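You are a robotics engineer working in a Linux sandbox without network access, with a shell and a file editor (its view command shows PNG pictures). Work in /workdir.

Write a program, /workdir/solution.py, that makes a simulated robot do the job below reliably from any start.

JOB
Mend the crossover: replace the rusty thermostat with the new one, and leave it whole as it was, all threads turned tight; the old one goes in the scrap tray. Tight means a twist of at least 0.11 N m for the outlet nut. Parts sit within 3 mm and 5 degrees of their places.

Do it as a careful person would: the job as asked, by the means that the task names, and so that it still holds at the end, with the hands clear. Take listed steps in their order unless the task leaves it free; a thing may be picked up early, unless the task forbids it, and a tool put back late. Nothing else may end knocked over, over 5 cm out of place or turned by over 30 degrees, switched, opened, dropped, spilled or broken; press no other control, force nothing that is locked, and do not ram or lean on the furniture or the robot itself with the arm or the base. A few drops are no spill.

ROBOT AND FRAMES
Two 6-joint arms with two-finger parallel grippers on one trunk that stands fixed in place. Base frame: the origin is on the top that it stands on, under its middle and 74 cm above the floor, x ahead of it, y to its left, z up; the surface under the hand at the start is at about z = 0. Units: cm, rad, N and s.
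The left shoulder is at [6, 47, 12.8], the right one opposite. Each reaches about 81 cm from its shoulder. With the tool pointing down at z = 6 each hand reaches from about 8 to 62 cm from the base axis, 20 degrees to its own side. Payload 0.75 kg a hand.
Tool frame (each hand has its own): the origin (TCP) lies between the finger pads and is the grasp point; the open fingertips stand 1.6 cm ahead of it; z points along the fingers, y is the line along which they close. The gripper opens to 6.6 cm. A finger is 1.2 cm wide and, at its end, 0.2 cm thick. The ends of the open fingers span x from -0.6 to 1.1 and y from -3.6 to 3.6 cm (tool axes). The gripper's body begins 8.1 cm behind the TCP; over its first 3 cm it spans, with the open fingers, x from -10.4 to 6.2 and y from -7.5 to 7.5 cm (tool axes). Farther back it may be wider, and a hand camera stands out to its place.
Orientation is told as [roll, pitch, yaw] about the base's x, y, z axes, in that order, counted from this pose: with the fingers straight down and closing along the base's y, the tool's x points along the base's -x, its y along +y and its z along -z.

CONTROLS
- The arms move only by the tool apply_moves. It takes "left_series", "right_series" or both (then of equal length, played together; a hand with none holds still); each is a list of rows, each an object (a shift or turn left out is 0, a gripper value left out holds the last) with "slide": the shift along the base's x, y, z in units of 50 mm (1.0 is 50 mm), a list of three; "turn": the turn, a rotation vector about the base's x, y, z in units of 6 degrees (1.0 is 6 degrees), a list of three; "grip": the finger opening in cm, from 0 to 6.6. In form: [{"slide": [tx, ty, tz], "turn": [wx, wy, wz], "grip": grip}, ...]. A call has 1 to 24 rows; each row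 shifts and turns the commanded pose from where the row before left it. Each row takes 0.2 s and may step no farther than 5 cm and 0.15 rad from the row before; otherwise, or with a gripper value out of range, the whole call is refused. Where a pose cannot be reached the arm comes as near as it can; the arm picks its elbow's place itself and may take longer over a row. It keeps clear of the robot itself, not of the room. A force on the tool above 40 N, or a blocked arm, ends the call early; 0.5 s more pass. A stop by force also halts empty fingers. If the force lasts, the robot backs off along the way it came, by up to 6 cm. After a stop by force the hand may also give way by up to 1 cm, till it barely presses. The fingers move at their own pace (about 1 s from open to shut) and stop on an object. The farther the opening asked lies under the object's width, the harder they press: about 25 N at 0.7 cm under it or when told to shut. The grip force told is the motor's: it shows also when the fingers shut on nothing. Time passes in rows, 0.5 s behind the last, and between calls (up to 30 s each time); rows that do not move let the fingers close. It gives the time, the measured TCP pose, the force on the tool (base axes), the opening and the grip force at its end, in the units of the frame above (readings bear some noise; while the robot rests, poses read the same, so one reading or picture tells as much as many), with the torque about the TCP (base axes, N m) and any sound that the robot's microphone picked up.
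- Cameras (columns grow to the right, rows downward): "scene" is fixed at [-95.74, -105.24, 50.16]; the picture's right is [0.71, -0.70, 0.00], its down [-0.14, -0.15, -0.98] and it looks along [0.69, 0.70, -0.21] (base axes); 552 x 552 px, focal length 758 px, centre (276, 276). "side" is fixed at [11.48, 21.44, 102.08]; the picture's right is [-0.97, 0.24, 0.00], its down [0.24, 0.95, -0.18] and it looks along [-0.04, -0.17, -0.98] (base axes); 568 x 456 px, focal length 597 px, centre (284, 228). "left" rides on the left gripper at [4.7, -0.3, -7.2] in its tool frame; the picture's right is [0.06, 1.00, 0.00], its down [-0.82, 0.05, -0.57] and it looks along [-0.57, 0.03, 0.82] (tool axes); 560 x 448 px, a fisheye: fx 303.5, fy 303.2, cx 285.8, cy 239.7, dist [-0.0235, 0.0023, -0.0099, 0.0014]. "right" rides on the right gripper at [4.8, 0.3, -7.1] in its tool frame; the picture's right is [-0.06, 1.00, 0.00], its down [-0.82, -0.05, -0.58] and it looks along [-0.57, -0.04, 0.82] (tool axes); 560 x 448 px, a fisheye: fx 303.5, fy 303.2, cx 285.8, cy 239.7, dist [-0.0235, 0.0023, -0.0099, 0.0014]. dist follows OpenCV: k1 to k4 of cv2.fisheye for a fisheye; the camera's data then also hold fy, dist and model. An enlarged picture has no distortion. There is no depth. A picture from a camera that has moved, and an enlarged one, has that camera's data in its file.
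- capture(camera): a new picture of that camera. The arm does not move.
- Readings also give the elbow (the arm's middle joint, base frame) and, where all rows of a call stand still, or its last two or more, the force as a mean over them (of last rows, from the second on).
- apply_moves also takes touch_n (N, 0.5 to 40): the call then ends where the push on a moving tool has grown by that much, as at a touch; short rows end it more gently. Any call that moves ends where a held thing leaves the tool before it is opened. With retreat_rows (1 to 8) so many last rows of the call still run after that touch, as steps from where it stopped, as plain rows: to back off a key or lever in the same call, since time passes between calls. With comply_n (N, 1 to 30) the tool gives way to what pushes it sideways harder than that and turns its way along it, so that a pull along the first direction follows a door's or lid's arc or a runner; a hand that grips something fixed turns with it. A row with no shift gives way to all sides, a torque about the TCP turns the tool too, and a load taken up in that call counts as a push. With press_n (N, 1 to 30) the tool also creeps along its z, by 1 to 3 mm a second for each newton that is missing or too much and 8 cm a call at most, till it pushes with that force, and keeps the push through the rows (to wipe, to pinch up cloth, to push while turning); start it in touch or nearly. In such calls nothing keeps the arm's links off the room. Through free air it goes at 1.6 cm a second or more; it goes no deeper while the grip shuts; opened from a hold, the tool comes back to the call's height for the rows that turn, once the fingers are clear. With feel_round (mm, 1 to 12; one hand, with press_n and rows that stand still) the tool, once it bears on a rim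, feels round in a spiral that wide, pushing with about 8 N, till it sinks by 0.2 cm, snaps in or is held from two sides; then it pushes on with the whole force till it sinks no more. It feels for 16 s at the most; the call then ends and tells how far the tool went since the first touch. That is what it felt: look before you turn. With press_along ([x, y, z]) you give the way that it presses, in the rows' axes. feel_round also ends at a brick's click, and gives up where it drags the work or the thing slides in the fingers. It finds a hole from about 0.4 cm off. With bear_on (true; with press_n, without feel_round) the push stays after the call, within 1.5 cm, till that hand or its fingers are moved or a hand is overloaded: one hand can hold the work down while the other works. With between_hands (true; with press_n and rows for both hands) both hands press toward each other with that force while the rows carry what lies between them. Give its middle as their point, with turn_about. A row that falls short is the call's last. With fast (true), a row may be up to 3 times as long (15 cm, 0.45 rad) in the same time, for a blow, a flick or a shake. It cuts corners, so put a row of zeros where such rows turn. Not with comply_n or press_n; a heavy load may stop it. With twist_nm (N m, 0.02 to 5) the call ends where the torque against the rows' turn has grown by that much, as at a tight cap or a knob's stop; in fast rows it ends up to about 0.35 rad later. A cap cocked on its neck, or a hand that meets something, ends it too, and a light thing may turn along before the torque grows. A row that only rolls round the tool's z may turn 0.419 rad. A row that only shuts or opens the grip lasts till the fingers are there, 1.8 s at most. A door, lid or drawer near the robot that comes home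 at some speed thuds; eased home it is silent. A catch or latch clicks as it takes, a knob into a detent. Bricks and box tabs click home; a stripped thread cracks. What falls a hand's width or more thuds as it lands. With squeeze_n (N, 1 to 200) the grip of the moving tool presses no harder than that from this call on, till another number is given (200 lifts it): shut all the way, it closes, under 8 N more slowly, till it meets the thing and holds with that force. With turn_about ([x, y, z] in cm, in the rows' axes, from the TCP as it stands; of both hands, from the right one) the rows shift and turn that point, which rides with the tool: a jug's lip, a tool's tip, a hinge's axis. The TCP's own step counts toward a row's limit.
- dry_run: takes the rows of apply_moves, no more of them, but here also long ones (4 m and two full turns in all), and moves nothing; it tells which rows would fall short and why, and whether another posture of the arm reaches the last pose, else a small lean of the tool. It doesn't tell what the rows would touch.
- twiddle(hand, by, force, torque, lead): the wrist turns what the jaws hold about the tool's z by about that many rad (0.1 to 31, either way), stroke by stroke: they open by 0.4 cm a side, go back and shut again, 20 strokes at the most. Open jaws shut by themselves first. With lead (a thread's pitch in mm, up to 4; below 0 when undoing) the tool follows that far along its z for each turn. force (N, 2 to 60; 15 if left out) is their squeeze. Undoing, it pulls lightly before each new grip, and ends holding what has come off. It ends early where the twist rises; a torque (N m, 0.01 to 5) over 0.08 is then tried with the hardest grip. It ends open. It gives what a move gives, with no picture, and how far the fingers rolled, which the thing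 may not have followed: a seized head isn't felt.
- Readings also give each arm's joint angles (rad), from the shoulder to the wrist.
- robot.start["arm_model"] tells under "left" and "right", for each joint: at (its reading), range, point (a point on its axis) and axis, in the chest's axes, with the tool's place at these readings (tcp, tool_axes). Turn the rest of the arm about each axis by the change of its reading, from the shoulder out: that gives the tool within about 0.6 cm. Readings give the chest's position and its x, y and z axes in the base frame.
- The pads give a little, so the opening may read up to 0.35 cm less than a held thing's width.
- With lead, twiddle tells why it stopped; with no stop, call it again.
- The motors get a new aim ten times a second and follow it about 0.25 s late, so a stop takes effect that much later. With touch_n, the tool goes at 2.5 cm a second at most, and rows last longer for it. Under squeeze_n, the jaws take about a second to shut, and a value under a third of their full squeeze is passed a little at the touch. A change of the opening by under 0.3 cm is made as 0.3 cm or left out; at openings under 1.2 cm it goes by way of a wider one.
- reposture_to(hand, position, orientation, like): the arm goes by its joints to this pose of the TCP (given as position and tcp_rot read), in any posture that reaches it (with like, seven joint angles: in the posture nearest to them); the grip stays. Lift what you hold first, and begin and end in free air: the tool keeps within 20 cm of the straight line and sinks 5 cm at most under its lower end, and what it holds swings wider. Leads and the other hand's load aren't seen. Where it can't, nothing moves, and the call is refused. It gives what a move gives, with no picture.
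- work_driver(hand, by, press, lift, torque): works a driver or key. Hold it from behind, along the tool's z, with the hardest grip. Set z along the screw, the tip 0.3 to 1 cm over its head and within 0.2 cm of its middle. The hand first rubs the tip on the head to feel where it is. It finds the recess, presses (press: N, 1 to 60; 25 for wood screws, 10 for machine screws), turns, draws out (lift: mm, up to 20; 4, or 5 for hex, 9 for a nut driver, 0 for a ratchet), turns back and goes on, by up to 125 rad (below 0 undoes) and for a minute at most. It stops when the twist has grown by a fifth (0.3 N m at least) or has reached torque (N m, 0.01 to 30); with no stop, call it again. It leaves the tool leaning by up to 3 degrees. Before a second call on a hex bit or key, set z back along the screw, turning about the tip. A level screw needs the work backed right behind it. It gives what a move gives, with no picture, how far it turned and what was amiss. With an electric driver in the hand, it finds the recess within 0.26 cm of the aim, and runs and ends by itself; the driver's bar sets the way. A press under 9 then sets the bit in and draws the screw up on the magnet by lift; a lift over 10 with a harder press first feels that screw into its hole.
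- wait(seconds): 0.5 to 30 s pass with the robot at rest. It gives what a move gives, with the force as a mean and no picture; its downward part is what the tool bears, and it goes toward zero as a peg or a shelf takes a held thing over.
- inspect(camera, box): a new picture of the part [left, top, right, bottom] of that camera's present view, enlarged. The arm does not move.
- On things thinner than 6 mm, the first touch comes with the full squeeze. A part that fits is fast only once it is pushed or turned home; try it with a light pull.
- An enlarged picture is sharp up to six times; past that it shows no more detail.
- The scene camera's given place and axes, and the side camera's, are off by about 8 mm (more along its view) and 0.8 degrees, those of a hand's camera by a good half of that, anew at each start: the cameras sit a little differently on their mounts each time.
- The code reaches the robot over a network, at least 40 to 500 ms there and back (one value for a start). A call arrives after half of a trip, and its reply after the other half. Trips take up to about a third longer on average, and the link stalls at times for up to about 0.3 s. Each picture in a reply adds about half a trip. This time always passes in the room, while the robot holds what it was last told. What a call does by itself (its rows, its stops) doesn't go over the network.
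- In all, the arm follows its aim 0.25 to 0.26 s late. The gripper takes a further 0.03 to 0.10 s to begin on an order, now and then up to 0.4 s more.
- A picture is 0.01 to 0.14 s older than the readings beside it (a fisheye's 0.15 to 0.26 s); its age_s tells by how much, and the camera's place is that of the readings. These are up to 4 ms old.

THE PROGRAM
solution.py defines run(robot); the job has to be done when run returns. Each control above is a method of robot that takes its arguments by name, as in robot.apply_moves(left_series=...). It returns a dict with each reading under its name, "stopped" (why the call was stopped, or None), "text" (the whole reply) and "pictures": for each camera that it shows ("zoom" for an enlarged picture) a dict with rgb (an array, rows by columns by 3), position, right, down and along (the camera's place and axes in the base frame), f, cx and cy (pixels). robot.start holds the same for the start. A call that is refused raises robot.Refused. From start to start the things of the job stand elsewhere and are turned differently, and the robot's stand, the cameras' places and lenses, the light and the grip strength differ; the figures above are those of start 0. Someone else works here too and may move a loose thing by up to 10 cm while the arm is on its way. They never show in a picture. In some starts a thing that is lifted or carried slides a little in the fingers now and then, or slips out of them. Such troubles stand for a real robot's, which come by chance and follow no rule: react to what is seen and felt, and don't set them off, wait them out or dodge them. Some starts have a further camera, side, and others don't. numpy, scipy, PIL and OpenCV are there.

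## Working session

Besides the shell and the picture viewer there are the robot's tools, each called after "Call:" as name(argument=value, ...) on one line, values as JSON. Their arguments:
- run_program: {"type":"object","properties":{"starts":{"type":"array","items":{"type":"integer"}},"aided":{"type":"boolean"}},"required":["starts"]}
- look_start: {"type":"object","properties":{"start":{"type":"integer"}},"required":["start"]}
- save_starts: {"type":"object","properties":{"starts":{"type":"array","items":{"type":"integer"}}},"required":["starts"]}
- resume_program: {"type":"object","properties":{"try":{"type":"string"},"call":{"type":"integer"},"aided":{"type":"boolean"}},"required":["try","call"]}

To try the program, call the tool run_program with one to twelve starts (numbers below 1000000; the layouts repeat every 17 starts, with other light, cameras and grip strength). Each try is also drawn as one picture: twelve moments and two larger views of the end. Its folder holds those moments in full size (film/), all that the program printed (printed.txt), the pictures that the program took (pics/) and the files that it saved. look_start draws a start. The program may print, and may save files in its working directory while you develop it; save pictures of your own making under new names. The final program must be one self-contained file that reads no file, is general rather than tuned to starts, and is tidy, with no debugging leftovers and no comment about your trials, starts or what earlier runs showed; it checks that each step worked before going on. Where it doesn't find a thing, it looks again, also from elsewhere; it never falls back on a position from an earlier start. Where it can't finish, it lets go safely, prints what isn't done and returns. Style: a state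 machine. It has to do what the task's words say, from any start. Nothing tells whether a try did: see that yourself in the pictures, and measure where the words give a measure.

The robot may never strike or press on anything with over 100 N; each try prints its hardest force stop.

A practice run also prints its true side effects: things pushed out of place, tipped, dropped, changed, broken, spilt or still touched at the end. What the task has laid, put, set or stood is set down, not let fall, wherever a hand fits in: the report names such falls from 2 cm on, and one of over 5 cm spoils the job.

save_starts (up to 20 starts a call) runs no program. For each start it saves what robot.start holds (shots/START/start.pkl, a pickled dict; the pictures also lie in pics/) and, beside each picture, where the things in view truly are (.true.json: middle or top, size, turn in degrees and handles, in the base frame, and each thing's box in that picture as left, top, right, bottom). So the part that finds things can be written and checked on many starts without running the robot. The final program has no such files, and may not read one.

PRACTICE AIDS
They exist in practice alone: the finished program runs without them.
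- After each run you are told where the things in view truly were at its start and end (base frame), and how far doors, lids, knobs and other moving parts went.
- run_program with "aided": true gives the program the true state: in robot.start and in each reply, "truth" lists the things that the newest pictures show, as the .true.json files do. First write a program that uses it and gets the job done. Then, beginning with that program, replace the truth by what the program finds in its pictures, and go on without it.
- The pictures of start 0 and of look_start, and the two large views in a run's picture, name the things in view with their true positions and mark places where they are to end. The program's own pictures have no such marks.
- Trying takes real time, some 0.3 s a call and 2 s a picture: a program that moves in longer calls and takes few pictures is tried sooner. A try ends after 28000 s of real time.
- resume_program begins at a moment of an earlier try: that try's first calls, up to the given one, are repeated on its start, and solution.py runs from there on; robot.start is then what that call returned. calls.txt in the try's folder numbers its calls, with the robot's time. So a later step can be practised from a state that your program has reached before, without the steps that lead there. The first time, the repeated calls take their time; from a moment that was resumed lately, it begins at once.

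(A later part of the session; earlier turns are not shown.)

```bash
cd /workdir && cat src/g_job.py
```

```text
# ---------------------------------------------------------------- the job

# Poses of the left hand in the base frame, mirrored for the right: the tips' x, y and z, then yaw and pitch in degrees.
HOME = (25, 36, 26, -120, 0)
LOOKOUTS = [(17, 9, 27, 0, 15), (22, 24, 28, -90, 10), (26, 24, 28, -140, 10)]
MORE_LOOKOUTS = [(26, 17, 26, -30, 10), (12, 24, 28, -60, 10), (34, 36, 28, 0, 20)]
NUT_SQUEEZE = 33    # N
TIGHT = 0.22        # N m over the wrist's own friction: twice what the job asks
EMPTY = 0.24        # cm: jaws that shut closer than this hold nothing
TRIES = 15          # for each state and thing


class Job:
    """A state machine: what is known of the bench decides the next state, so a step that fails is simply met again."""

    def __init__(self, robot):
        self.robot = robot
        self.arms = [Arm(robot, "left"), Arm(robot, "right")]
        self.bench = Bench()
        self.plan = Planner(self.bench, self.arms)
        self.surveyed, self.checked, self.away = False, False, set()
        self.tries = Counter()

    def run(self):
        while True:
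            state, thing = self.next_state()
            if state is None:
                return self.finish("Done: the new thermostat is in, both nuts are tight, the old one is in the scrap tray.")
            self.tries[state, thing] += 1
            if self.tries[state, thing] > TRIES:
                return self.finish("Not done: " + "; ".join(self.left_to_do()) + ".")
            try:
                self.enter(state, thing)
            except Exception as trouble:
                print("%s: %s" % (state.__name__, trouble))

    def enter(self, state, thing):
        state(thing)

    def next_state(self):
        bench = self.bench
        for arm in self.arms:
            if not arm.anchored or arm.shut and (arm.width < EMPTY or not bench.in_hand(arm)):
                return self.recover, arm
        if not self.surveyed:
            return self.survey, None
        if bench.lost():
            return self.search, bench.lost()[0]
        due, stack = self.due(), bench.stack
        if due is None:
            return None if self.checked else self.check, None
        self.checked = False
        over = [thing for thing in stack[stack.index(due) + 1:] + bench.nuts if thing.mounted] if due in stack else []
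        for thing in bench.things:
            if thing.place == HELD:
                if thing is not due or over or not thing.holds_well() or self.plan.goal(thing, self.goals(thing)) is None:
                    return self.park, thing
                return self.scrap if thing is bench.old else self.fit, thing
        thing = over[-1] if over else due
        if thing.place == PERCHED:
            return self.restart, thing
        if thing in bench.nuts and thing.place in (SEATED, THREADED, ASKEW):
            return self.screw if thing is due and thing.place == THREADED else self.unscrew, thing
        return self.take, thing

    def due(self):
        """The first thing that is not yet where it has to end."""
        return next((thing for thing in self.bench.stack + self.bench.nuts if not self.is_done(thing)), None)

    def is_done(self, thing):
        return thing.place == (SCRAPPED if thing is self.bench.old else SEATED)

    def goals(self, thing):
        if thing is self.bench.old:
            return [pose(self.bench.tray.pose[:3, 3] * [1, 1, 0] + 0.4 * Z) @ spin(k * 45 * DEG) for k in range(8)]
        return thing.alike(thing.seat)

    def left_to_do(self):
        notes = ["the %s is still %s" % (thing.name, thing.place) 
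                 for thing in self.bench.stack + self.bench.nuts if not self.is_done(thing)]
        return notes or ["the mended crossover could not be checked"]

    # ---- states

    def survey(self, _):
        """Finds the crossover, learns from it how the arms truly stand, and finds what else is on the bench."""
        bench, shots = self.bench, []
        for arm in self.arms:
            self.go_home(arm)
        for arm in self.arms:
            self.away.add(arm)
            for lookout in LOOKOUTS + MORE_LOOKOUTS:
                if not arm.oriented:
                    arm.follow([arm.solve(arm.station(*lookout))])
                    arm.orient(arm.look(), bench.parts(bench.outlet))
            if not arm.oriented:
                raise Trouble("the crossover was not found")
            for lookout in LOOKOUTS:
                arm.follow([arm.solve(arm.station(*lookout))])
                shots.append(self.look(arm))
            self.go_home(arm)
        guess = nudged(self.arms[0].base, between(self.arms[0].base, self.arms[1].base) / 2)
        fit = measure(MAST, guess, [1, 1, 0.5, 0.001, 0.001, 0.02], shots, bench.others(bench.mast))
        bench.mast.pose, bench.mast.place = fit.pose if fit.match > 0.4 else guess, LOOSE
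        bench.chart_free(shots)
        for thing in (bench.leaflet, bench.tray, bench.holder, bench.new):
            bench.find(thing, shots)
        bench.chart_free(shots)
        self.surveyed = True

    def search(self, thing):
        """Follows up a lead to a lost thing, from two sides. When no lead is left, it looks all over the bench."""
        if thing.leads:
            (spot, afar), thing.leads = thing.leads[0], thing.leads[1:]
            height = (16 if afar or norm(spot[:2]) < 15 else 9) + 0.6 * thing.radius
            shots = [self.look_from(arm, T) for arm, T in self.plan.viewpoints(spot, height)]
            found = self.bench.find(thing, shots, spot, height + 3, fallen=thing.seat is not None, leads=int(afar))
        else:
            shots = [self.look_from(arm, arm.station(*lookout)) for arm in self.arms for lookout in LOOKOUTS + MORE_LOOKOUTS]
            found = self.bench.find(thing, shots)
        if not found:
            raise Trouble("the %s was not found" % thing.name)
        self.tries[self.search, thing] = 0

    def take(self, thing):
        """Grips and lifts a thing. A nut that is met by its flange is gripped again, higher up."""
        onward = thing is self.due() and tilt(thing.pose) < LYING
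        try:
            arm, grasp, width, gap = self.plan.grasp(thing, self.goals(thing) if onward else ())
        except Trouble:
            thing.lose()
            raise
        self.close_in(arm, thing, lambda: thing.squared() @ grasp, gap)
        arm.settle(thing.squared() @ grasp)
        arm.grip(0)
        if thing in self.bench.nuts and width == thing.width and arm.width > width + 0.15:
            arm.grip(gap)
            arm.settle(raised(arm.pose, 0.4))
            arm.grip(0)
        if abs(arm.width - width) > 0.3 + 0.05 * width:
            thing.lose()
            raise Trouble("the jaws did not close on the " + thing.name)
        self.lift(arm, thing)

    def park(self, thing):
        for _ in range(3):
            goal = self.plan.parking(thing)
            self.travel(thing.arm, raised(goal, HOVER) @ inv(thing.held))
            if self.bench.is_bare(goal[:3, 3], thing, self.watch(thing)):
                return self.set_down(thing, goal, LOOSE)
        raise Trouble("the spots for the %s were taken" % thing.name)

    def scrap(self, thing):
        tray = self.bench.tray
        goal = self.plan.goal(thing, self.goals(thing))
        within = inv(tray.pose) @ goal
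        for height, slack in ((CRUISE_Z, 1.2), (HOVER, 0.4)):
            self.travel(thing.arm, raised(goal, height) @ inv(thing.held))
            self.confirm(tray, self.watch(thing), slack)
            goal[:2, 3] = (tray.pose @ within)[:2, 3]
        self.set_down(thing, goal, SCRAPPED)

    def fit(self, thing):
        """Lowers the held thing into its place; a nut is also started on its thread."""
        arm, is_nut = thing.arm, thing in self.bench.nuts
        if is_nut:
            _, first, span = self.plan.strokes(thing, [arm])
            goal = pose(thing.seat[:3, 3]) @ spin(heading(hand_at((0, 0, 0), first + span) @ thing.held))
        else:
            goal = self.plan.goal(thing, self.goals(thing))
        self.travel(arm, raised(goal, thing.clear + 1.5) @ inv(thing.held))
        self.check_hold(thing)
        for _ in range(6):
            arm.move(raised(goal, thing.mouth + 0.7) @ inv(thing.held), pace=0.4)
            self.check_hold(thing)
            if self.offer(thing, goal):
                break
        else:
            raise Trouble("the %s does not go into its place" % thing.name)
        if is_nut:
            return self.start_thread(thing, span)
        if thing.mouth > 1:
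            arm.move(raised(arm.pose, -thing.off_seat()[1] - 0.3), pace=0.2)
        self.let_go(thing, ASKEW)
        if thing.is_snug() or thing.is_in_place() and self.tries[self.fit, thing] > 2:
            thing.place = SEATED

    def restart(self, nut):
        """A nut that was found on its stud's end may stick there if turned back, so it is first turned in a little."""
        arm, first, span = self.take_stand(nut, 1)
        self.seize(arm, nut, first + span)
        nut.taken_by(arm)
        self.start_thread(nut, span)

    def unscrew(self, nut):
        arm, first, span = self.take_stand(nut, 0)
        nut.place = THREADED if nut.place == SEATED else nut.place
        while nut.turns < THREAD_TURNS + 3:
            first = self.seize(arm, nut, first)
            self.turn(arm, nut, span)
            if nut.turns > THREAD_TURNS - 0.7 and self.comes_up(arm):
                return self.lift(arm, nut)
            arm.grip(nut.gap)
            arm.roll(-span)
        nut.turns = THREAD_TURNS - 1
        raise Trouble("the nut does not come off")

    def screw(self, nut):
        arm, first, span = self.take_stand(nut, 1)
        last = first + span
        while nut.turns > -3:
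            last = self.seize(arm, nut, last)
            tight = self.tighten(arm, nut, span)
            arm.grip(nut.gap)
            if tight:
                arm.move(raised(arm.pose, 2), pace=0.5)
                self.confirm(nut, self.look(arm), 0.2)
                home = nut.is_snug() or nut.is_in_place()
                nut.place, nut.turns = (SEATED, 0.0) if home else (ASKEW, max(nut.turns, 0.0))
                return
            arm.roll(span)
        nut.turns = 1.0
        raise Trouble("the nut does not get tight")

    def check(self, _):
        """Tries each nut once more, and looks at the outlet and at the scrap."""
        bench = self.bench
        for nut in bench.nuts:
            self.screw(nut)
        for thing in (bench.outlet, bench.old):
            arm, T = self.plan.viewpoints(thing.middle, 18)[0]
            shot = self.look_from(arm, T)
            self.confirm(thing, shot, 0.3 if thing.mounted else 1.0)
            if thing.mounted and not thing.is_in_place():
                thing.place = ASKEW
        self.checked = True

    def finish(self, report):
        """Sets down what is still held, on bare bench or else right where it is, takes the hands clear and reports."""
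        for arm in self.arms:
            for attempt in range(4):
                try:
                    self.recover(arm)
                    thing = self.bench.in_hand(arm)
                    if thing and attempt < 2:
                        self.park(thing)
                    elif thing:
                        arm.touch_down(40)
                        self.let_go(thing, LOOSE)
                    self.go_home(arm)
                    break
                except Exception as trouble:
                    print("finish: %s" % trouble)
        print(report)

    def recover(self, arm):
        """After any stop the arm gets a known command, and jaws that hold nothing on purpose open."""
        if not arm.anchored:
            arm.rest()
            arm.anchor()
        thing = self.bench.in_hand(arm)
        if thing and arm.width < EMPTY:
            thing.pose = arm.pose @ thing.held
            thing.lose(slipped=True)
        if arm.shut and not self.bench.in_hand(arm):
            arm.grip(min(arm.width + 1, OPEN))
        self.tries[self.recover, arm] = 0

    # ---- going and looking

    def go_home(self, arm):
        home = arm.station(*HOME)
        arm.follow(sum(self.plan.route(arm, home, arm.width), []) if self.surveyed else [arm.solve(home)])
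        self.away.discard(arm)

    def travel(self, arm, target, width=None):
        """Only one arm works at a time: the other goes home first. The jaws take their new width high up."""
        for other in self.away - {arm}:
            self.go_home(other)
        self.away.add(arm)
        same_width = width is None or abs(width - arm.width) < 0.25
        step = between(arm.pose, target)
        if same_width and norm(step[:2]) < 1.5 and norm(step[3:]) < 0.2:
            return arm.move(target)
        up, onward = self.plan.route(arm, target, arm.width if same_width else width)
        if same_width:
            return arm.follow(up + onward)
        if up:
            arm.follow(up)
        arm.grip(width)
        arm.follow(onward)

    def look(self, arm):
        """A picture, by which the arm first corrects where it thinks it is."""
        view, outlet = arm.look(), self.bench.outlet
        if outlet.place == SEATED and outlet.pose is outlet.seat:
            arm.locate(view, [(CROSSOVER, HERE), (OUTLET, outlet.seat)], self.bench.parts(outlet))
        else:
            arm.locate(view, [(CROSSOVER, HERE)], self.bench.parts())
        return arm.shot(view)

    def look_from(self, arm, T):
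        self.travel(arm, T, None if self.bench.in_hand(arm) else OPEN)
        return self.look(arm)

    def confirm(self, thing, shot, slack):
        """Measures a thing where it should be. One that isn't there may just lie otherwise than was thought."""
        if not self.bench.see(thing, shot, slack):
            was_loose = thing.place == LOOSE
            thing.lose()
            if was_loose and thing.seat is not None:
                self.bench.find(thing, [shot], thing.middle, 3, fallen=True, leads=0)
            raise Trouble("the %s is not where it was" % thing.name)

    def watch(self, thing):
        """Measures how the held thing lies in the hand, and with that where it is."""
        arm = thing.arm
        shot = self.look(arm)
        thing.pose = arm.pose @ thing.held
        thing.made_out = any(self.bench.see(thing, shot, slack) for slack in (0.2, 0.6, 1.4))
        thing.held = inv(arm.pose) @ thing.pose
        return shot

    def check_hold(self, thing):
        shot = self.watch(thing)
        if not thing.holds_well():
            raise Trouble("the %s has slid in the fingers" % thing.name)
        return shot

    # ---- handling

    def close_in(self, arm, thing, grasp, gap):
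        """Comes down over the hand's pose grasp(), measuring the thing twice on the way."""
        self.travel(arm, raised(grasp(), HOVER), gap)
        self.confirm(thing, self.look(arm), 0.2 if thing.place == SEATED else 0.8)
        top = apply(thing.pose, thing.shape[1].points)[:, 2].max()
        arm.move(raised(grasp(), max(top + 0.7 - tip_of(grasp())[2], 1.4)), pace=0.5)
        self.confirm(thing, self.look(arm), 0.2)

    def lift(self, arm, thing):
        rise = thing.clear + 1.2 if thing.mounted else 2.5
        thing.taken_by(arm)
        arm.move(raised(arm.pose, rise), pace=0.3)
        self.watch(thing)

    def set_down(self, thing, goal, place):
        arm = thing.arm
        if thing.made_out:
            arm.move(raised(goal, 1.2) @ inv(thing.held), pace=0.5)
            arm.move(raised(goal, -0.1) @ inv(thing.held), pace=0.2)
        arm.touch_down(4 if thing.made_out else 20)
        self.let_go(thing, place)

    def let_go(self, thing, place):
        """Opens the hand, draws it up and measures where the thing has stayed."""
        arm = thing.arm
        arm.ease()
        thing.pose, thing.place = arm.pose @ thing.held, place
        arm.grip(min(arm.width + thing.gap - thing.width, OPEN))
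        arm.move(raised(arm.pose, 3.2), pace=0.4)
        self.confirm(thing, self.look(arm), 0.6 if place == LOOSE and thing.topples() else 0.3)

    def offer(self, thing, goal):
        """Centres the held thing just over its place and lets it down. Returns whether it went in."""
        arm = thing.arm
        turn = wrap(heading(goal) - heading(arm.pose @ thing.held))
        if abs(turn) * thing.radius > 0.06 and thing is not self.bench.ring:
            arm.twist(turn)
        lead = thing.shape[0].middle * Z
        arm.align(apply(thing.held, lead), apply(goal, lead))
        wanted = max(thing.mouth - 0.5, 0)
        depth = apply(arm.pose @ thing.held, lead)[2] - apply(goal, lead)[2] - wanted
        if thing in self.bench.nuts:
            arm.bear_down(depth)
            return self.is_on_stud(thing)
        arm.sink(depth + 0.2)
        if thing is self.bench.new:
            arm.wiggle(0.4, 0.35)
        self.check_hold(thing)
        aside, above, _, _ = thing.off_seat()
        return aside < thing.snug and above < wanted + 0.42

    # ---- nuts

    def take_stand(self, nut, end):
        """Brings the open jaws over the nut, at the first (0) or the last (1) yaw of their strokes."""
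        arm, first, span = self.plan.strokes(nut, self.arms)
        self.close_in(arm, nut, lambda: self.on_flats(nut, first + end * span), nut.gap)
        return arm, heading(self.on_flats(nut, first)[:3, :3] @ DOWN), span

    @staticmethod
    def on_flats(nut, yaw):
        height = NUT_GRIP_Z + PITCH * np.clip(nut.turns, 0, THREAD_TURNS)
        return hand_at(nut.seat[:3, 3] + height * Z, yaw + wrap(heading(nut.pose) - yaw, 60 * DEG))

    def seize(self, arm, nut, yaw):
        """Shuts the jaws on two flats of the nut; their width tells if they met its corners or its flange."""
        for _ in range(3):
            target = self.on_flats(nut, yaw)
            arm.settle(target)
            arm.grip(0, NUT_SQUEEZE)
            width = arm.width
            if abs(width - nut.width) < 0.12:
                return heading(target[:3, :3] @ DOWN)
            arm.grip(nut.gap)
            arm.move(raised(target, 1.6), pace=0.5)
            self.confirm(nut, self.look(arm), 0.3)
        raise Trouble("the jaws do not get the nut's flats")

    @staticmethod
    def turn(arm, nut, angle):
        arm.roll(angle)
        nut.turns += angle / (2 * np.pi)
        nut.pose = pose(nut.seat[:3, 3] + PITCH * np.clip(nut.turns, 0, THREAD_TURNS) * Z) @ spin(heading(nut.pose) + angle)

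    @staticmethod
    def comes_up(arm):
        """Light pulls on the gripped nut for as long as it gives. One that doesn't come right up is let back down."""
        height = tip_of(arm.pose)[2]
        for least in (0.08, 0.2, 0.35, 0.55):
            arm.sink(-0.8)
            rise = tip_of(arm.pose)[2] - height
            if not least < rise < 0.55:
                break
        if 0.12 < rise < 0.55:
            arm.sink(rise)
        return rise >= 0.55

    def is_on_stud(self, nut):
        """Whether the nut is centred on the stud's end, or caught on it.

        Bearing on that end, it shows its true height, and so its true distance from the camera.
        """
        eye = self.watch(nut).camera[:3, 3]
        sight = nut.pose[:3, 3] - eye
        error = (STUD_Z - 0.12 - nut.pose[2, 3]) / sight[2]
        if nut.made_out and abs(error) < 0.04:
            nut.pose, nut.nearer = pose(error * sight) @ nut.pose, float(np.clip(nut.nearer + error, 0.96, 1.005))
            nut.held = inv(nut.arm.pose) @ nut.pose
            if nut.off_seat()[0] < nut.snug:
                return True
        return nut.off_seat()[0] < 0.35 and not self.comes_up(nut.arm)

    def start_thread(self, nut, span):
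        arm = nut.arm
        nut.turns = THREAD_TURNS
        self.turn(arm, nut, -span)
        if self.comes_up(arm):
            raise Trouble("the nut has not caught its thread")
        arm.ease()
        nut.place = THREADED
        arm.grip(nut.gap)

    def tighten(self, arm, nut, span):
        """One stroke home, in small steps once the nut is nearly down. Returns whether it got tight.

        A tight nut takes more torque than the wrist's own friction, and at last pries the jaws apart.
        """
        step = span if nut.turns - span / (2 * np.pi) > 0.6 else 10 * DEG
        width = arm.width
        for _ in range(round(span / step)):
            self.turn(arm, nut, -step)
            if arm.torque - np.median(arm.idle_torques) > TIGHT or arm.width - width > 0.08:
                return True
            arm.idle_torques.append(arm.torque)
        return False


def run(robot):
    Job(robot).run()
```

```bash
cd /workdir && cat src/e_bench.py src/f_plan.py
```

```text
# ---------------------------------------------------------------- what is known of the bench

SEATED, THREADED = "home in its place", "on its thread, but not tight"
PERCHED, ASKEW, ASTRAY = "on its stud's end", "at its place, but not home", "elsewhere on top of the crossover"
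HELD, LOOSE, SCRAPPED, LOST = "in a hand", "on the bench", "in the scrap tray", "not found"
LEVELS = (0, 1, 2, 3.2, 5.3, FACE_Z, SEAT_Z)
LYING = 25 * DEG
AWKWARD = 8    # the cost of a grasp that only serves to fetch a thing out of a corner
PITCH, THREAD_TURNS, NUT_GRIP_Z = 0.125, 6.0, 0.53


@dataclass(eq=False)
class Thing:
    name: str
    shape: list
    folds: int                  # it looks the same so many times in a turn
    seat: np.ndarray = None     # its pose in the whole crossover
    grasps: list = ()           # poses of the hand in its own frame, each with a cost
    width: float = 0.0          # what the jaws read on it
    gap: float = 0.0            # how far they open around it
    waist: float = 0.0          # the height of its middle
    handle: tuple = ()          # the round part by which it is taken when it lies over: the pose of its axis, its width
    clear: float = 0.0          # how high over its seat it is free of the crossover
    mouth: float = 0.0          # how high over its seat the close fit begins
    snug: float = 0.0           # how far off the axis it can be in that fit
    topple: float = 0.0         # from what tilt it falls upright when it is let go
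    clarity: float = 0.55       # the least share of its edges that a picture shows
    place: str = LOST
    pose: np.ndarray = None
    arm: Arm = None             # the arm that holds it,
    held: np.ndarray = None     # and its pose in that hand
    made_out: bool = True       # whether it was seen there
    nearer: float = 1.0         # its true distance over the one that its size in a picture tells
    turns: float = 0.0          # of a nut: how far it is from tight
    leads: tuple = ()           # of one that is lost: spots to look at, each with whether to look from afar
    slipped: bool = False       # whether it was lost out of the fingers
    mistakes: tuple = ()        # the poses at which it could not be had, since it was last lifted

    @property
    def mounted(self):
        return self.place in (SEATED, THREADED, PERCHED, ASKEW, ASTRAY)

    @property
    def radius(self):
        return np.linalg.norm(corners(self.shape)[:, :2], axis=1).max()

    @property
    def middle(self):
        return apply(self.pose, self.shape[0].middle)

    @property
    def downs(self):
        """The ways in which it can lie, without those that look alike."""
        return [-Z] + [down for down in rests(self.shape)[1:] if self.seat is not None
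                       and (down[2] > 0.99 or np.arctan2(down[1], down[0]) % (2 * np.pi) < 2 * np.pi / self.folds)]

    def taken_by(self, arm):
        self.arm, self.held, self.place, self.mistakes = arm, inv(arm.pose) @ self.pose, HELD, ()

    def lose(self, slipped=False):
        self.place, self.leads = LOST, ((self.middle, False), (self.middle, True))
        self.slipped, self.mistakes = slipped, () if slipped else self.mistakes + (self.pose,)

    def credit(self, fit):
        """How much speaks for a fit: less if it has the thing lie over, or at a pose that was a mistake before."""
        again = sum(norm((fit.pose - was)[:2, 3]) < 1.5 and fit.pose[:, 2] @ was[:, 2] > 0.85 for was in self.mistakes)
        return fit.evidence() * (1 - 0.02 * tilt(fit.pose) ** 2) * 0.8 ** again

    def topples(self):
        """Whether it falls from its pose into another, which is then taken for its pose."""
        down = max(rests(self.shape), key=lambda down: -self.pose[2, :3] @ down)
        if -self.pose[2, :3] @ down > np.cos(10 * DEG):
            return False
        self.pose = pose(self.pose[:3, 3] * [1, 1, 0]) @ laid(self.shape, self.pose, down)
        return True

    def alike(self, T):
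        return [T @ spin(2 * np.pi * k / self.folds) for k in range(self.folds)]

    def squared(self):
        """Its pose without the small tilt that a measurement leaves."""
        if tilt(self.pose) > 4 * DEG:
            return self.pose
        waist = self.waist * Z
        return pose(apply(self.pose, waist) - waist) @ spin(heading(self.pose))

    def holds(self, at):
        """The ways to take it when it lies at that pose: the hand's pose in its frame, a cost, the width and the opening."""
        if tilt(at) < LYING:
            return [(T @ grasp, cost, self.width, self.gap) for grasp, cost in self.grasps for T in self.alike(HERE)]
        axis, width = at @ self.handle[0], self.handle[1]
        frame = pose(axis[:3, 3]) @ spin(np.arctan2(axis[1, 2], axis[0, 2]))
        depth = min(0.7, frame[2, 3] - 0.45)
        righting = min((tilt(at) - self.topple) / DEG / 2, 50)
        ways = [(0, lean, abs(lean - righting) / 2.5) for lean in range(-30, 51, 10)]
        if axis[2, 2] < -0.9:
            ways = [(turn, lean, (righting - lean) / 2.5) for turn in range(0, 360, 45) for lean in (0, 25, 50)]
        elif self.shape is NUT:
            ways += [(turn, lean, 3 * AWKWARD) for turn in range(30, 360, 30) for lean in (0, 25)]
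        return [(inv(at) @ frame @ hand_at(0 * Z, turn * DEG + yaw, way * lean * DEG) @ pose((-TIP_X, 0, depth)),
                 cost, width, min(width + 1.6, OPEN)) for yaw, way in ((0, 1), (np.pi, -1)) for turn, lean, cost in ways]

    def holds_well(self):
        """Whether it lies in the hand about as one of its grasps has it."""
        misses = [between(T @ grasp @ TIP, inv(self.held) @ TIP)
                  for grasp, cost in self.grasps if cost < AWKWARD for T in self.alike(HERE)]
        slack = 0.3 + 0.1 * self.radius
        return self.made_out and any(norm(miss[:2]) < slack and abs(miss[2]) < slack + 0.2 and norm(miss[3:5]) < 8 * DEG
                                     for miss in misses)

    def off_seat(self):
        """How far its middle is beside and above its place in the crossover, and by what angles it is tilted and turned."""
        miss = (self.pose - self.seat) @ [0, 0, self.waist, 1]
        turned = wrap(heading(self.pose) - heading(self.seat), 2 * np.pi / self.folds)
        return norm(miss[:2]), miss[2], tilt(self.pose), 0 if self.shape in (NUT, RING) else abs(turned)

    def is_in_place(self):
        """Whether it sits within the 3 mm and 5 degrees that the job allows."""
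        aside, above, tilted, turned = self.off_seat()
        return np.hypot(aside, max(above, 0)) < 0.3 and max(tilted, turned) < 5 * DEG

    def is_snug(self):
        """Whether it sits as closely as it does when it is right home."""
        aside, above, tilted, turned = self.off_seat()
        return aside < self.snug + 0.05 and above < 0.25 and tilted * self.radius < 0.12 and turned < 4 * DEG


def leaning(tip, yaw, usable=20):
    """Grasps with the middle of the pads at tip: upright, or leaning to gain reach or room. Past usable they are awkward."""
    return [(hand_at(tip, yaw, lean * DEG) @ pose(-TIP_X * X), abs(lean) / 12 + AWKWARD * (abs(lean) > usable))
            for lean in (0, 10, -10, 20, -20, 35, -35)]


def make_nut(side):
    seat = pose((side * STUD_X, 0, SEAT_Z)) @ spin(30 * DEG)
    by_its_flats = [(hand_at(NUT_GRIP_Z * Z, 0), 0)] + leaning(0.6 * Z, 0, usable=0)[1:]
    return Thing("outlet nut", NUT, 6, seat, by_its_flats, width=1.2, gap=2.4, waist=0.65, handle=(pose(0.65 * Z), 1.45),
                 clear=0.95, mouth=1.05, snug=0.16, topple=35 * DEG, clarity=0.6, nearer=0.985, place=SEATED, pose=seat)


def make_outlet():
    seat = pose(FACE_Z * Z)
    by_its_dome = leaning(1.9 * Z, 90 * DEG)
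    return Thing("water outlet", OUTLET, 1, seat, by_its_dome, width=4.88, gap=OPEN, waist=2.6, handle=(SPOUT @ pose(3.4 * Z), 3.3),
                 clear=2.25, mouth=2.25, snug=0.2, topple=28 * DEG, clarity=0.5, place=SEATED, pose=seat)


def make_ring():
    seat = pose(6.85 * Z)
    by_its_wall = [(spin(turn * DEG) @ grasp, cost + 3 * (turn > 0)) for turn in (0, 45, 90, 135) for yaw in (0, np.pi)
                   for grasp, cost in leaning((0, 2.4, 0.5), yaw)]
    return Thing("seal ring", RING, 2, seat, by_its_wall, width=0.48, gap=1.25, waist=0.5, handle=(pose(0.5 * Z), 5.2),
                 clear=2.2, mouth=0.15, snug=0.1, topple=45 * DEG, place=SEATED, pose=seat)


def make_thermostat(name, shape, place):
    seat = pose(4.2 * Z)
    by_its_bridge = [(pose(3.45 * Z, rot(X * cant * DEG)) @ grasp, cost + abs(cant) / 3) for cant in (0, 14, -14)
                     for grasp, cost in leaning(0 * Z, 0)]
    return Thing(name, shape, 2, seat, by_its_bridge, width=1.2, gap=2.6, waist=2.57, handle=(pose(2.57 * Z), 5.3),
                 clear=2.8, mouth=0.3, snug=0.12, topple=6 * DEG, clarity=0.43, place=place, pose=seat if place == SEATED else None)


class Bench:
    """The things, where they are, and how much room there is between them."""

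    def __init__(self):
        self.nuts, self.outlet, self.ring = [make_nut(1), make_nut(-1)], make_outlet(), make_ring()
        self.old, self.new = make_thermostat("rusty thermostat", RUSTY, SEATED), make_thermostat("new thermostat", SHINY, LOST)
        self.tray, self.holder = Thing("scrap tray", TRAY, 2), Thing("holder", HOLDER, 4)
        self.leaflet, self.mast = Thing("leaflet", LEAFLET, 1), Thing("mast", MAST, 1)
        self.stack = [self.old, self.new, self.ring, self.outlet]
        self.things = self.nuts + self.stack + [self.tray, self.holder, self.leaflet, self.mast]
        self.grid = self.free = self.top = self.bounds = None

    def lost(self):
        return [thing for thing in self.stack + self.nuts + [self.tray] if thing.place == LOST]

    def parts(self, *but):
        return [(thing.shape, thing.arm.pose @ thing.held if thing.place == HELD else thing.pose)
                for thing in self.things if thing.place != LOST and thing not in but]

    def others(self, *but):
        return [(CROSSOVER, HERE)] + self.parts(*but)

    def obstacles(self, *but):
        trunk = [] if self.mast.place == LOST else [(TRUNK, self.mast.pose)]
        return [(TRAY_WALLS if shape is TRAY else shape, T) for shape, T in self.others(*but)] + trunk

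    def in_hand(self, arm):
        return next((thing for thing in self.things if thing.place == HELD and thing.arm is arm), None)

    def room(self, points, *but, most=4.0):
        """How far each point is from the nearest obstacle or bound, up to most."""
        room = np.minimum(within(self.bounds, points), most)
        for shape, T in self.obstacles(*but):
            local = apply(inv(T), points)
            for solid in solids(shape):
                near = np.linalg.norm(local - solid.middle, axis=1) < solid.radius + most
                if near.any():
                    room[near] = np.minimum(room[near], (local[near] @ solid.planes[:, :3].T + solid.planes[:, 3]).max(1))
        return room

    def chart_free(self, shots):
        """Charts the bare bench. Beyond its outline and the robot's own space there may be a wall."""
        chart = Chart(shots, self.obstacles(), (0, 0), 45, 1)
        self.grid, self.free = chart.grid, chart.level("bench", 0)[0] > 0.55
        surely = self.grid[cv2.erode(self.free.astype(np.uint8), np.ones((5, 5)), borderValue=0) > 0]
        own = apply(self.mast.pose, box((-15, 50), (-47, 47), [0]))
        self.top, self.bounds = ConvexHull(surely[:, :2]), ConvexHull(np.r_[surely, own][:, :2])

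    def bare_around(self, *but):
        """For each point of the grid: how far around it the bench is bare."""
        room = cv2.distanceTransform(self.free.astype(np.uint8), cv2.DIST_L2, 5)
        for height in (0.5, 2.6):
            room = np.minimum(room, self.room(self.grid.reshape(-1, 3) + height * Z, *but, most=8.0).reshape(room.shape))
        return room

    def is_bare(self, spot, thing, shot):
        """Whether the shot shows nothing in the way of setting the thing down there. If it does, the spot is given up."""
        chart = Chart([shot], self.obstacles(), spot, thing.radius + 1, 0.3)
        bench, seen = chart.level("bench", 0)
        covered = (bench < 0.3) & (seen > 0.99) & (np.linalg.norm(chart.grid - spot * [1, 1, 0], axis=2) < thing.radius + 1)
        if covered.sum() * chart.step ** 2 > 0.8:
            self.free &= np.linalg.norm(self.grid - chart.grid[covered].mean(0), axis=2) > 4
            return False
        return True

    def see(self, thing, shot, slack):
        """Measures a thing that should be within about slack of where it was. Returns whether it is there.

        The size of a small thing tells its distance but roughly, so along the line of sight it stays near where it was.
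        """
        tipping = 0.2 * slack if thing.place not in (LOOSE, SCRAPPED) else 0.015 if tilt(thing.pose) < 4 * DEG else 0.1
        turning = 1e-4 if thing is self.ring else min(slack / thing.radius, 0.25)
        rising = 0.002 if thing.place == SEATED and thing is self.old else slack if thing.place == HELD else min(slack, 0.25)
        fit = measure(thing.shape, thing.pose, [slack, slack, rising, tipping, tipping, turning], [shot], self.others(thing))
        if not fit.found(thing.clarity):
            return False
        middle, spread = thing.waist * Z, np.array([slack / 2, slack / 2, rising])
        sight = apply(fit.pose, middle) - shot.camera[:3, 3]
        seen = fit.pose if thing.mounted else pose(sight * (thing.nearer - 1)) @ fit.pose
        way, moved = unit(sight) / spread, (apply(seen, middle) - apply(thing.pose, middle)) / spread
        sureness = 400 * thing.radius / norm(sight) ** 2
        thing.pose = pose(-unit(sight) * (way @ moved) / (way @ way + sureness ** 2)) @ seen
        return True

    def find(self, thing, shots, middle=0 * Z, half=45, fallen=False, leads=3):
        """Searches a square of the bench for a thing; one that may have fallen can lie on other things, too.

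        Returns whether it was found. If not, so many of the best guesses are noted as leads.
        """
        step, fits = float(np.clip(thing.radius / 6, 0.3, 1.5)), []
        count = 12 if thing.radius < 10 else 36
        for guesses in self.guesses(thing, shots, middle, half, step, count, fallen):
            near = sorted(shots, key=lambda shot: shot.distance(apply(guesses[0], corners(thing.shape))))[:3]

            def tried(guess, seeds):
                tipping = 0.15 if fallen or tilt(guess) > LYING else 0.02
                return measure(thing.shape, guess, [step, step, 0.5, tipping, tipping, 2 / count], near, self.others(thing), seeds)

            fit = max((tried(guess, 1) for guess in guesses), key=thing.credit)
            turns = np.arange(6 * fallen) / 6 * 2 * np.pi / thing.folds
            fits.append(max([fit] + [tried(fit.pose @ spin(turn), 2) for turn in turns], key=Fit.evidence))
            if fits[-1].found(thing.clarity + 0.25):
                break
        found = [fit for fit in fits if fit.found(max(thing.clarity, 0.55))]
        if not found:
            thing.leads += tuple((apply(fit.pose, thing.shape[0].middle), False) for fit in fits[:leads])
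            return False
        thing.pose = max(found, key=thing.credit).pose
        if thing is self.ring and tilt(thing.pose) > np.pi / 2:
            thing.pose = thing.pose @ pose(Z, rot(X * np.pi))
        thing.place = self.place_of(thing)
        return True

    def guesses(self, thing, shots, middle, half, step, count, fallen):
        """Groups of poses that the colours in the shots suggest. Bright metal on the crossover's face has to be tried out."""
        misleading = {thing.shape[0].stuff, "paper"} | (set() if fallen else {"metal", "black", "brass", "rust", None})
        known = [([solid for solid in solids(shape) if solid.stuff in misleading], T) for shape, T in self.obstacles(thing)]
        chart = Chart(shots, known, middle, half, step)
        lies, possible = [], []
        for level in LEVELS if fallen else [0]:
            under = chart.grid.reshape(-1, 3) + (level - 0.3) * Z
            borne = (within(self.top, under) > 0) & (level == 0 or self.room(under, thing) < thing.radius / 2)
            for down in thing.downs * bool(borne.any()):
                for k in range(count // thing.folds if abs(down[2]) > 0.99 else count):
                    lies.append(raised(spin(2 * np.pi * k / count) @ laid(thing.shape, HERE, down), level))
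                    possible.append(borne.reshape(chart.grid.shape[:2]))
        if fallen and norm(middle[:2] - thing.seat[:2, 3]) < 6:
            yield [raised(thing.seat, height) for height in np.arange(0, thing.clear, 0.7)]
        yield from chart.places(thing.shape, lies, 4, np.array(possible))
        if fallen and thing is self.new and thing.pose is not None and norm(middle[:2]) < 10:
            face = box(np.arange(-5, 5.1, 1.25), np.arange(-3, 3.1, 1.2), [FACE_Z])
            yield [pose(point) @ spin(heading(thing.pose)) for point in face]

    def place_of(self, thing):
        """What the pose at which a thing was found means for the job. What has fallen into the tray isn't yet set down."""
        middle = apply(thing.pose, thing.waist * Z)
        if thing is self.old and self.tray.place != LOST and (np.abs(apply(inv(self.tray.pose), middle)) < (7, 6, 4)).all():
            return LOOSE if thing.slipped else SCRAPPED
        if thing.seat is None or norm(middle[:2]) > 8 or middle[2] < 6:
            return LOOSE
        aside, above, tilted, _ = thing.off_seat()
        thing.turns = float(np.clip(1.3 * above / PITCH + 0.5, 0, THREAD_TURNS))
        if aside > 0.4 or tilted > 15 * DEG:
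            return ASTRAY
        return PERCHED if thing in self.nuts and above > 0.35 else ASKEW


# ---------------------------------------------------------------- choosing grasps, spots and ways

HOVER, CRUISE_Z = 4.5, 11.5
NEVER = 1e6
DETOURS = np.array([[1, 0, 0, 0, 0, 0], [0, 0.6, -1, 0, 0.4, 0], [0, 0, 0, 0, 0, 1]])    # the arm swings, stretches, rolls
FINGER_POINTS = {side: np.vstack([scattered(solid.wires(0.5), 22) for solid in FINGERS[side]]) for side in (-1, 1)}


def hand_points(width):
    return np.vstack([FINGER_POINTS[side] + side * width / 2 * Y for side in (-1, 1)] + [HAND_BODY])


def steps(first, last):
    return np.linspace(first, last, int(np.ceil(np.abs((last - first) / [0.05, 0.05, 0.07, 0.2, 0.2, 0.2]).max())) + 1)


class Planner:
    def __init__(self, bench, arms):
        self.bench, self.arms, self.random = bench, arms, np.random.default_rng(0)

    def crowding(self, T, width, *but):
        """What it costs that the hand has less room than it likes. Only its fingertips may ever brush something."""
        local = hand_points(width)
        points = apply(T, local)
        liked, least = (np.interp(-local[:, 2], [-TIP_Z, 4, 7], room) for room in ([0.3, 1.5, 3.5], [-0.7, 0.15, 0.35]))
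        ground = min([0] + [apply(thing.pose, corners(thing.shape))[:, 2].min() for thing in but if thing.place == LOOSE])
        room = np.minimum(self.bench.room(points, *but), points[:, 2] - ground)
        return NEVER if (room < least).any() else 12 * max(1 - (room / liked).min(), 0) ** 2

    def strain(self, arm, T, width, *but):
        """What it costs the arm to come down to T and work there."""
        q = arm.solve(T)
        over = None if q is None else arm.solve(raised(T, HOVER + 0.5), q)
        if over is None or q[4] * over[4] < 0.05:
            return NEVER
        overhead = np.vstack([apply(raised(T, height), HAND_BODY) for height in np.linspace(HOVER, max(22 - T[2, 3], HOVER), 4)])
        headroom = self.bench.room(overhead, *but, most=3.6).min()
        crowding = max(self.crowding(T, width, *but), 1.33 * (3.6 - headroom) ** 2, NEVER * (headroom < 0.9))
        stretched, straight, wound = max(1.2 - q[2], 0), max(0.5 - abs(q[4]), 0), max(np.abs(q[[3, 5]]).max() - 2.6, 0)
        failed = sum(norm(miss[:2]) < 2.5 and norm(miss[3:]) < 7 * DEG for miss in (between(T, was) for was in arm.mishaps))
        return crowding + 4 * stretched ** 2 + 5 * straight + 4 * wound + 4 * failed

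    def grasps(self, thing, at):
        """All the arms and holds by which the thing can be taken at that pose, each with its cost."""
        choices = [(cost + self.strain(arm, at @ grasp, gap, thing), arm, grasp, width, gap)
                   for arm in self.arms for grasp, cost, width, gap in thing.holds(at)]
        return sorted((choice for choice in choices if choice[0] < NEVER), key=lambda choice: choice[0])

    def grasp(self, thing, goals):
        """The best arm and hold for taking the thing on to one of the goals or, without any, to bare bench."""
        choices = []
        for cost, arm, grasp, width, gap in self.grasps(thing, thing.squared())[:12]:
            onward = [self.strain(arm, goal @ grasp, gap, thing) for goal in goals]
            if not goals and tilt(thing.pose) < LYING:
                onward = [choice[0] for choice in self.spots(thing, arm, inv(grasp))]
            choices.append((cost + min(onward + [50]), arm, grasp, width, gap))
        return self.best(choices, "no hand can get at the " + thing.name)

    def goal(self, thing, goals):
        """The goal at which the held thing is put most easily, or None."""
        costs = [self.strain(thing.arm, goal @ inv(thing.held), thing.gap, thing) for goal in goals]
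        return goals[int(np.argmin(costs))] if min(costs) < NEVER else None

    def spots(self, thing, arm, held, down=-Z, shunned=()):
        """Poses on bare bench for a thing held so, with that way down and away from the shunned points; with costs."""
        grid, room, choices = self.bench.grid, self.bench.bare_around(thing), []
        reach = np.linalg.norm((grid - apply(arm.base, arm.pivots[0]))[..., :2], axis=2)
        remote = ((reach - 38) / 14) ** 2 + 0.12 * np.linalg.norm(grid, axis=2) + NEVER * (reach > 62)
        for point in shunned:
            remote += 0.2 * np.maximum(8 + thing.radius - np.linalg.norm(grid - point * [1, 1, 0], axis=2), 0) ** 2
        for turn in np.arange(-150, 181, 30) * DEG:
            lie = spin(turn) @ laid(thing.shape, thing.pose, down)
            footprint = np.round(scattered(apply(lie, corners(thing.shape))[:, :2], 24)).astype(int)
            around = np.min([np.roll(room, -offset, (0, 1)) for offset in footprint], 0)
            awkward = remote + 0.2 * np.maximum(5 - around, 0) ** 2 + NEVER * (around < 1.3)
            for _ in range(3):
                k = np.unravel_index(awkward.argmin(), awkward.shape)
                goal = pose(grid[k]) @ lie
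                cost = awkward[k] + self.strain(arm, goal @ inv(held), max(thing.gap, (arm.width + 1.5) * arm.shut), thing)
                if cost < NEVER:
                    choices.append((cost + 0.2 * abs(turn), goal))
                awkward[np.linalg.norm(grid - grid[k], axis=2) < 6] = NEVER
        return choices

    def parking(self, thing):
        """A pose on bare bench for the held thing: upright, or else lying so that it can be righted from there.

        It keeps out of the way of the new thermostat, and a nut leaves the outlet its place.
        """
        new, outlet = self.bench.new, self.bench.outlet
        shunned = [new.pose[:3, 3]] * (new.place == LOOSE)
        if outlet.mounted and not new.mounted:
            for arm in self.arms:
                spots = self.spots(outlet, arm, inv(outlet.grasps[0][0]), shunned=shunned[:1])
                shunned += [min(spots, key=lambda spot: spot[0])[1][:3, 3]] if spots else []
        choices, hanging = [], thing.held[2, :3]
        for rest in rests(thing.shape) + [hanging]:
            lean, tilted = np.arccos(np.clip([rest @ hanging, -rest[2]], -1, 1))
            spared = np.clip(lean - 30 * DEG, 0, thing.topple)
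            if lean - spared > 70 * DEG or choices and (rest is hanging or min(cost for cost, _ in choices) < 15 * tilted):
                continue
            down = rot(unit(np.cross(rest, hanging)) * spared) @ rest
            for cost, goal in self.spots(thing, thing.arm, thing.held, down, shunned):
                if tilted > LYING:
                    cost += 15 * tilted + min([50] + [choice[0] for choice in self.grasps(thing, goal)])
                choices.append((cost, goal))
        return self.best(choices, "there is no room to set the %s down" % thing.name)[0]

    def strokes(self, nut, arms):
        """The arm for turning a nut, and the yaws between which the jaws can swing, both square to its flats."""
        choices = []
        for arm in arms:
            for first in heading(nut.pose if nut.mounted else nut.seat) + np.arange(6) * 60 * DEG:
                T = hand_at(nut.seat[:3, 3] + 0.5 * Z, first)
                q = arm.solve(T)
                cost, worst = self.strain(arm, T, nut.gap, nut, self.bench.outlet), 0
                for span in range(20, 241, 20):
                    if cost >= NEVER or max(abs(q[5]), abs(q[5] + arm.side * span * DEG)) > 2.9:
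                        break
                    worst = max(worst, self.crowding(hand_at(tip_of(T), first + span * DEG), nut.gap, nut, self.bench.outlet))
                    if span % 60 == 0:
                        choices.append((4 * max(1.6 - q[2], 0) + worst + 480 / span, arm, first, span * DEG))
        return self.best(choices, "no hand has room to turn the nut")

    def viewpoints(self, spot, height):
        """Two poses, from different sides, at which a hand's camera has a free view of a spot on the bench."""
        choices = []
        for arm in self.arms:
            for yaw in (np.arange(8) + self.random.random()) * 45 * DEG:
                for back, extra in ((0, 0), (0, 5), (0, 10), (10, 0)):
                    T = pose(spot * [1, 1, 0]) @ spin(yaw) @ hand_at((2 - back, 0, height + extra), 0, 15 * DEG)
                    cost = self.strain(arm, raised(T, -3), OPEN) + 0.3 * (back + extra) + 20 * bool(self.bench.in_hand(arm))
                    choices.append((cost + 0.5 * self.random.random(), arm, T))
        arm, T = self.best(choices, "no hand can look there")
        across = [choice for choice in choices if choice[1] is arm and 1.2 < norm(between(T, choice[2])[3:]) < 2.6 and choice[0] < NEVER]
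        return [(arm, T)] + ([self.best(across, "")] if across else [])

    def route(self, arm, target, width):
        """Readings that lead up, and readings that lead on across and down to target with the jaws at that width."""
        end = arm.solve(target)
        if end is None:
            raise Trouble("a pose is out of the %s arm's reach" % arm.name)
        thing = self.bench.in_hand(arm)
        local = hand_points(width)
        if thing:
            local = np.vstack([local, apply(thing.held, scattered(corners(thing.shape), 40))])
        hanging = max(local[:, 2].max() - TIP_Z, 0) + 7 * bool(self.bench.lost())
        columns = [(arm.column(arm.q, height), arm.column(end, height), height) for height in CRUISE_Z + hanging + np.array([0, 3, 7, 16])]
        choices = []
        for k, detour in enumerate(np.r_[[0 * X, -0.2 * X], self.random.normal(0, [0.3, 0.3, 1.2], (60, 3))]):
            for up, down, height in columns:
                via = (up[-1] + down[-1]) / 2 + detour @ DETOURS
                across = np.vstack([steps(up[-1], via)[:-1], steps(via, down[-1])])
                room = self.bench.room(np.vstack([apply(arm.true(q)[0], local) for q in across]), thing, most=3.0)
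                room = room.reshape(len(across), -1).min(1)
                if room.min() > 0.3 and arm.allows(via):
                    cost = ((3 - room) ** 2).sum() + 0.15 * height + 8 * norm(detour * [1, 1, 0.2])
                    choices.append((cost, up[1:], list(across[1:-1]) + down[::-1]))
            if k and choices and min(choice[0] for choice in choices) < 12 + k:
                break
        return self.best(choices, "there is no free way for the %s arm" % arm.name)

    @staticmethod
    def best(choices, otherwise):
        cost, *choice = min(choices, key=lambda choice: choice[0], default=[NEVER])
        if cost >= NEVER:
            raise Trouble(otherwise)
        return choice
```

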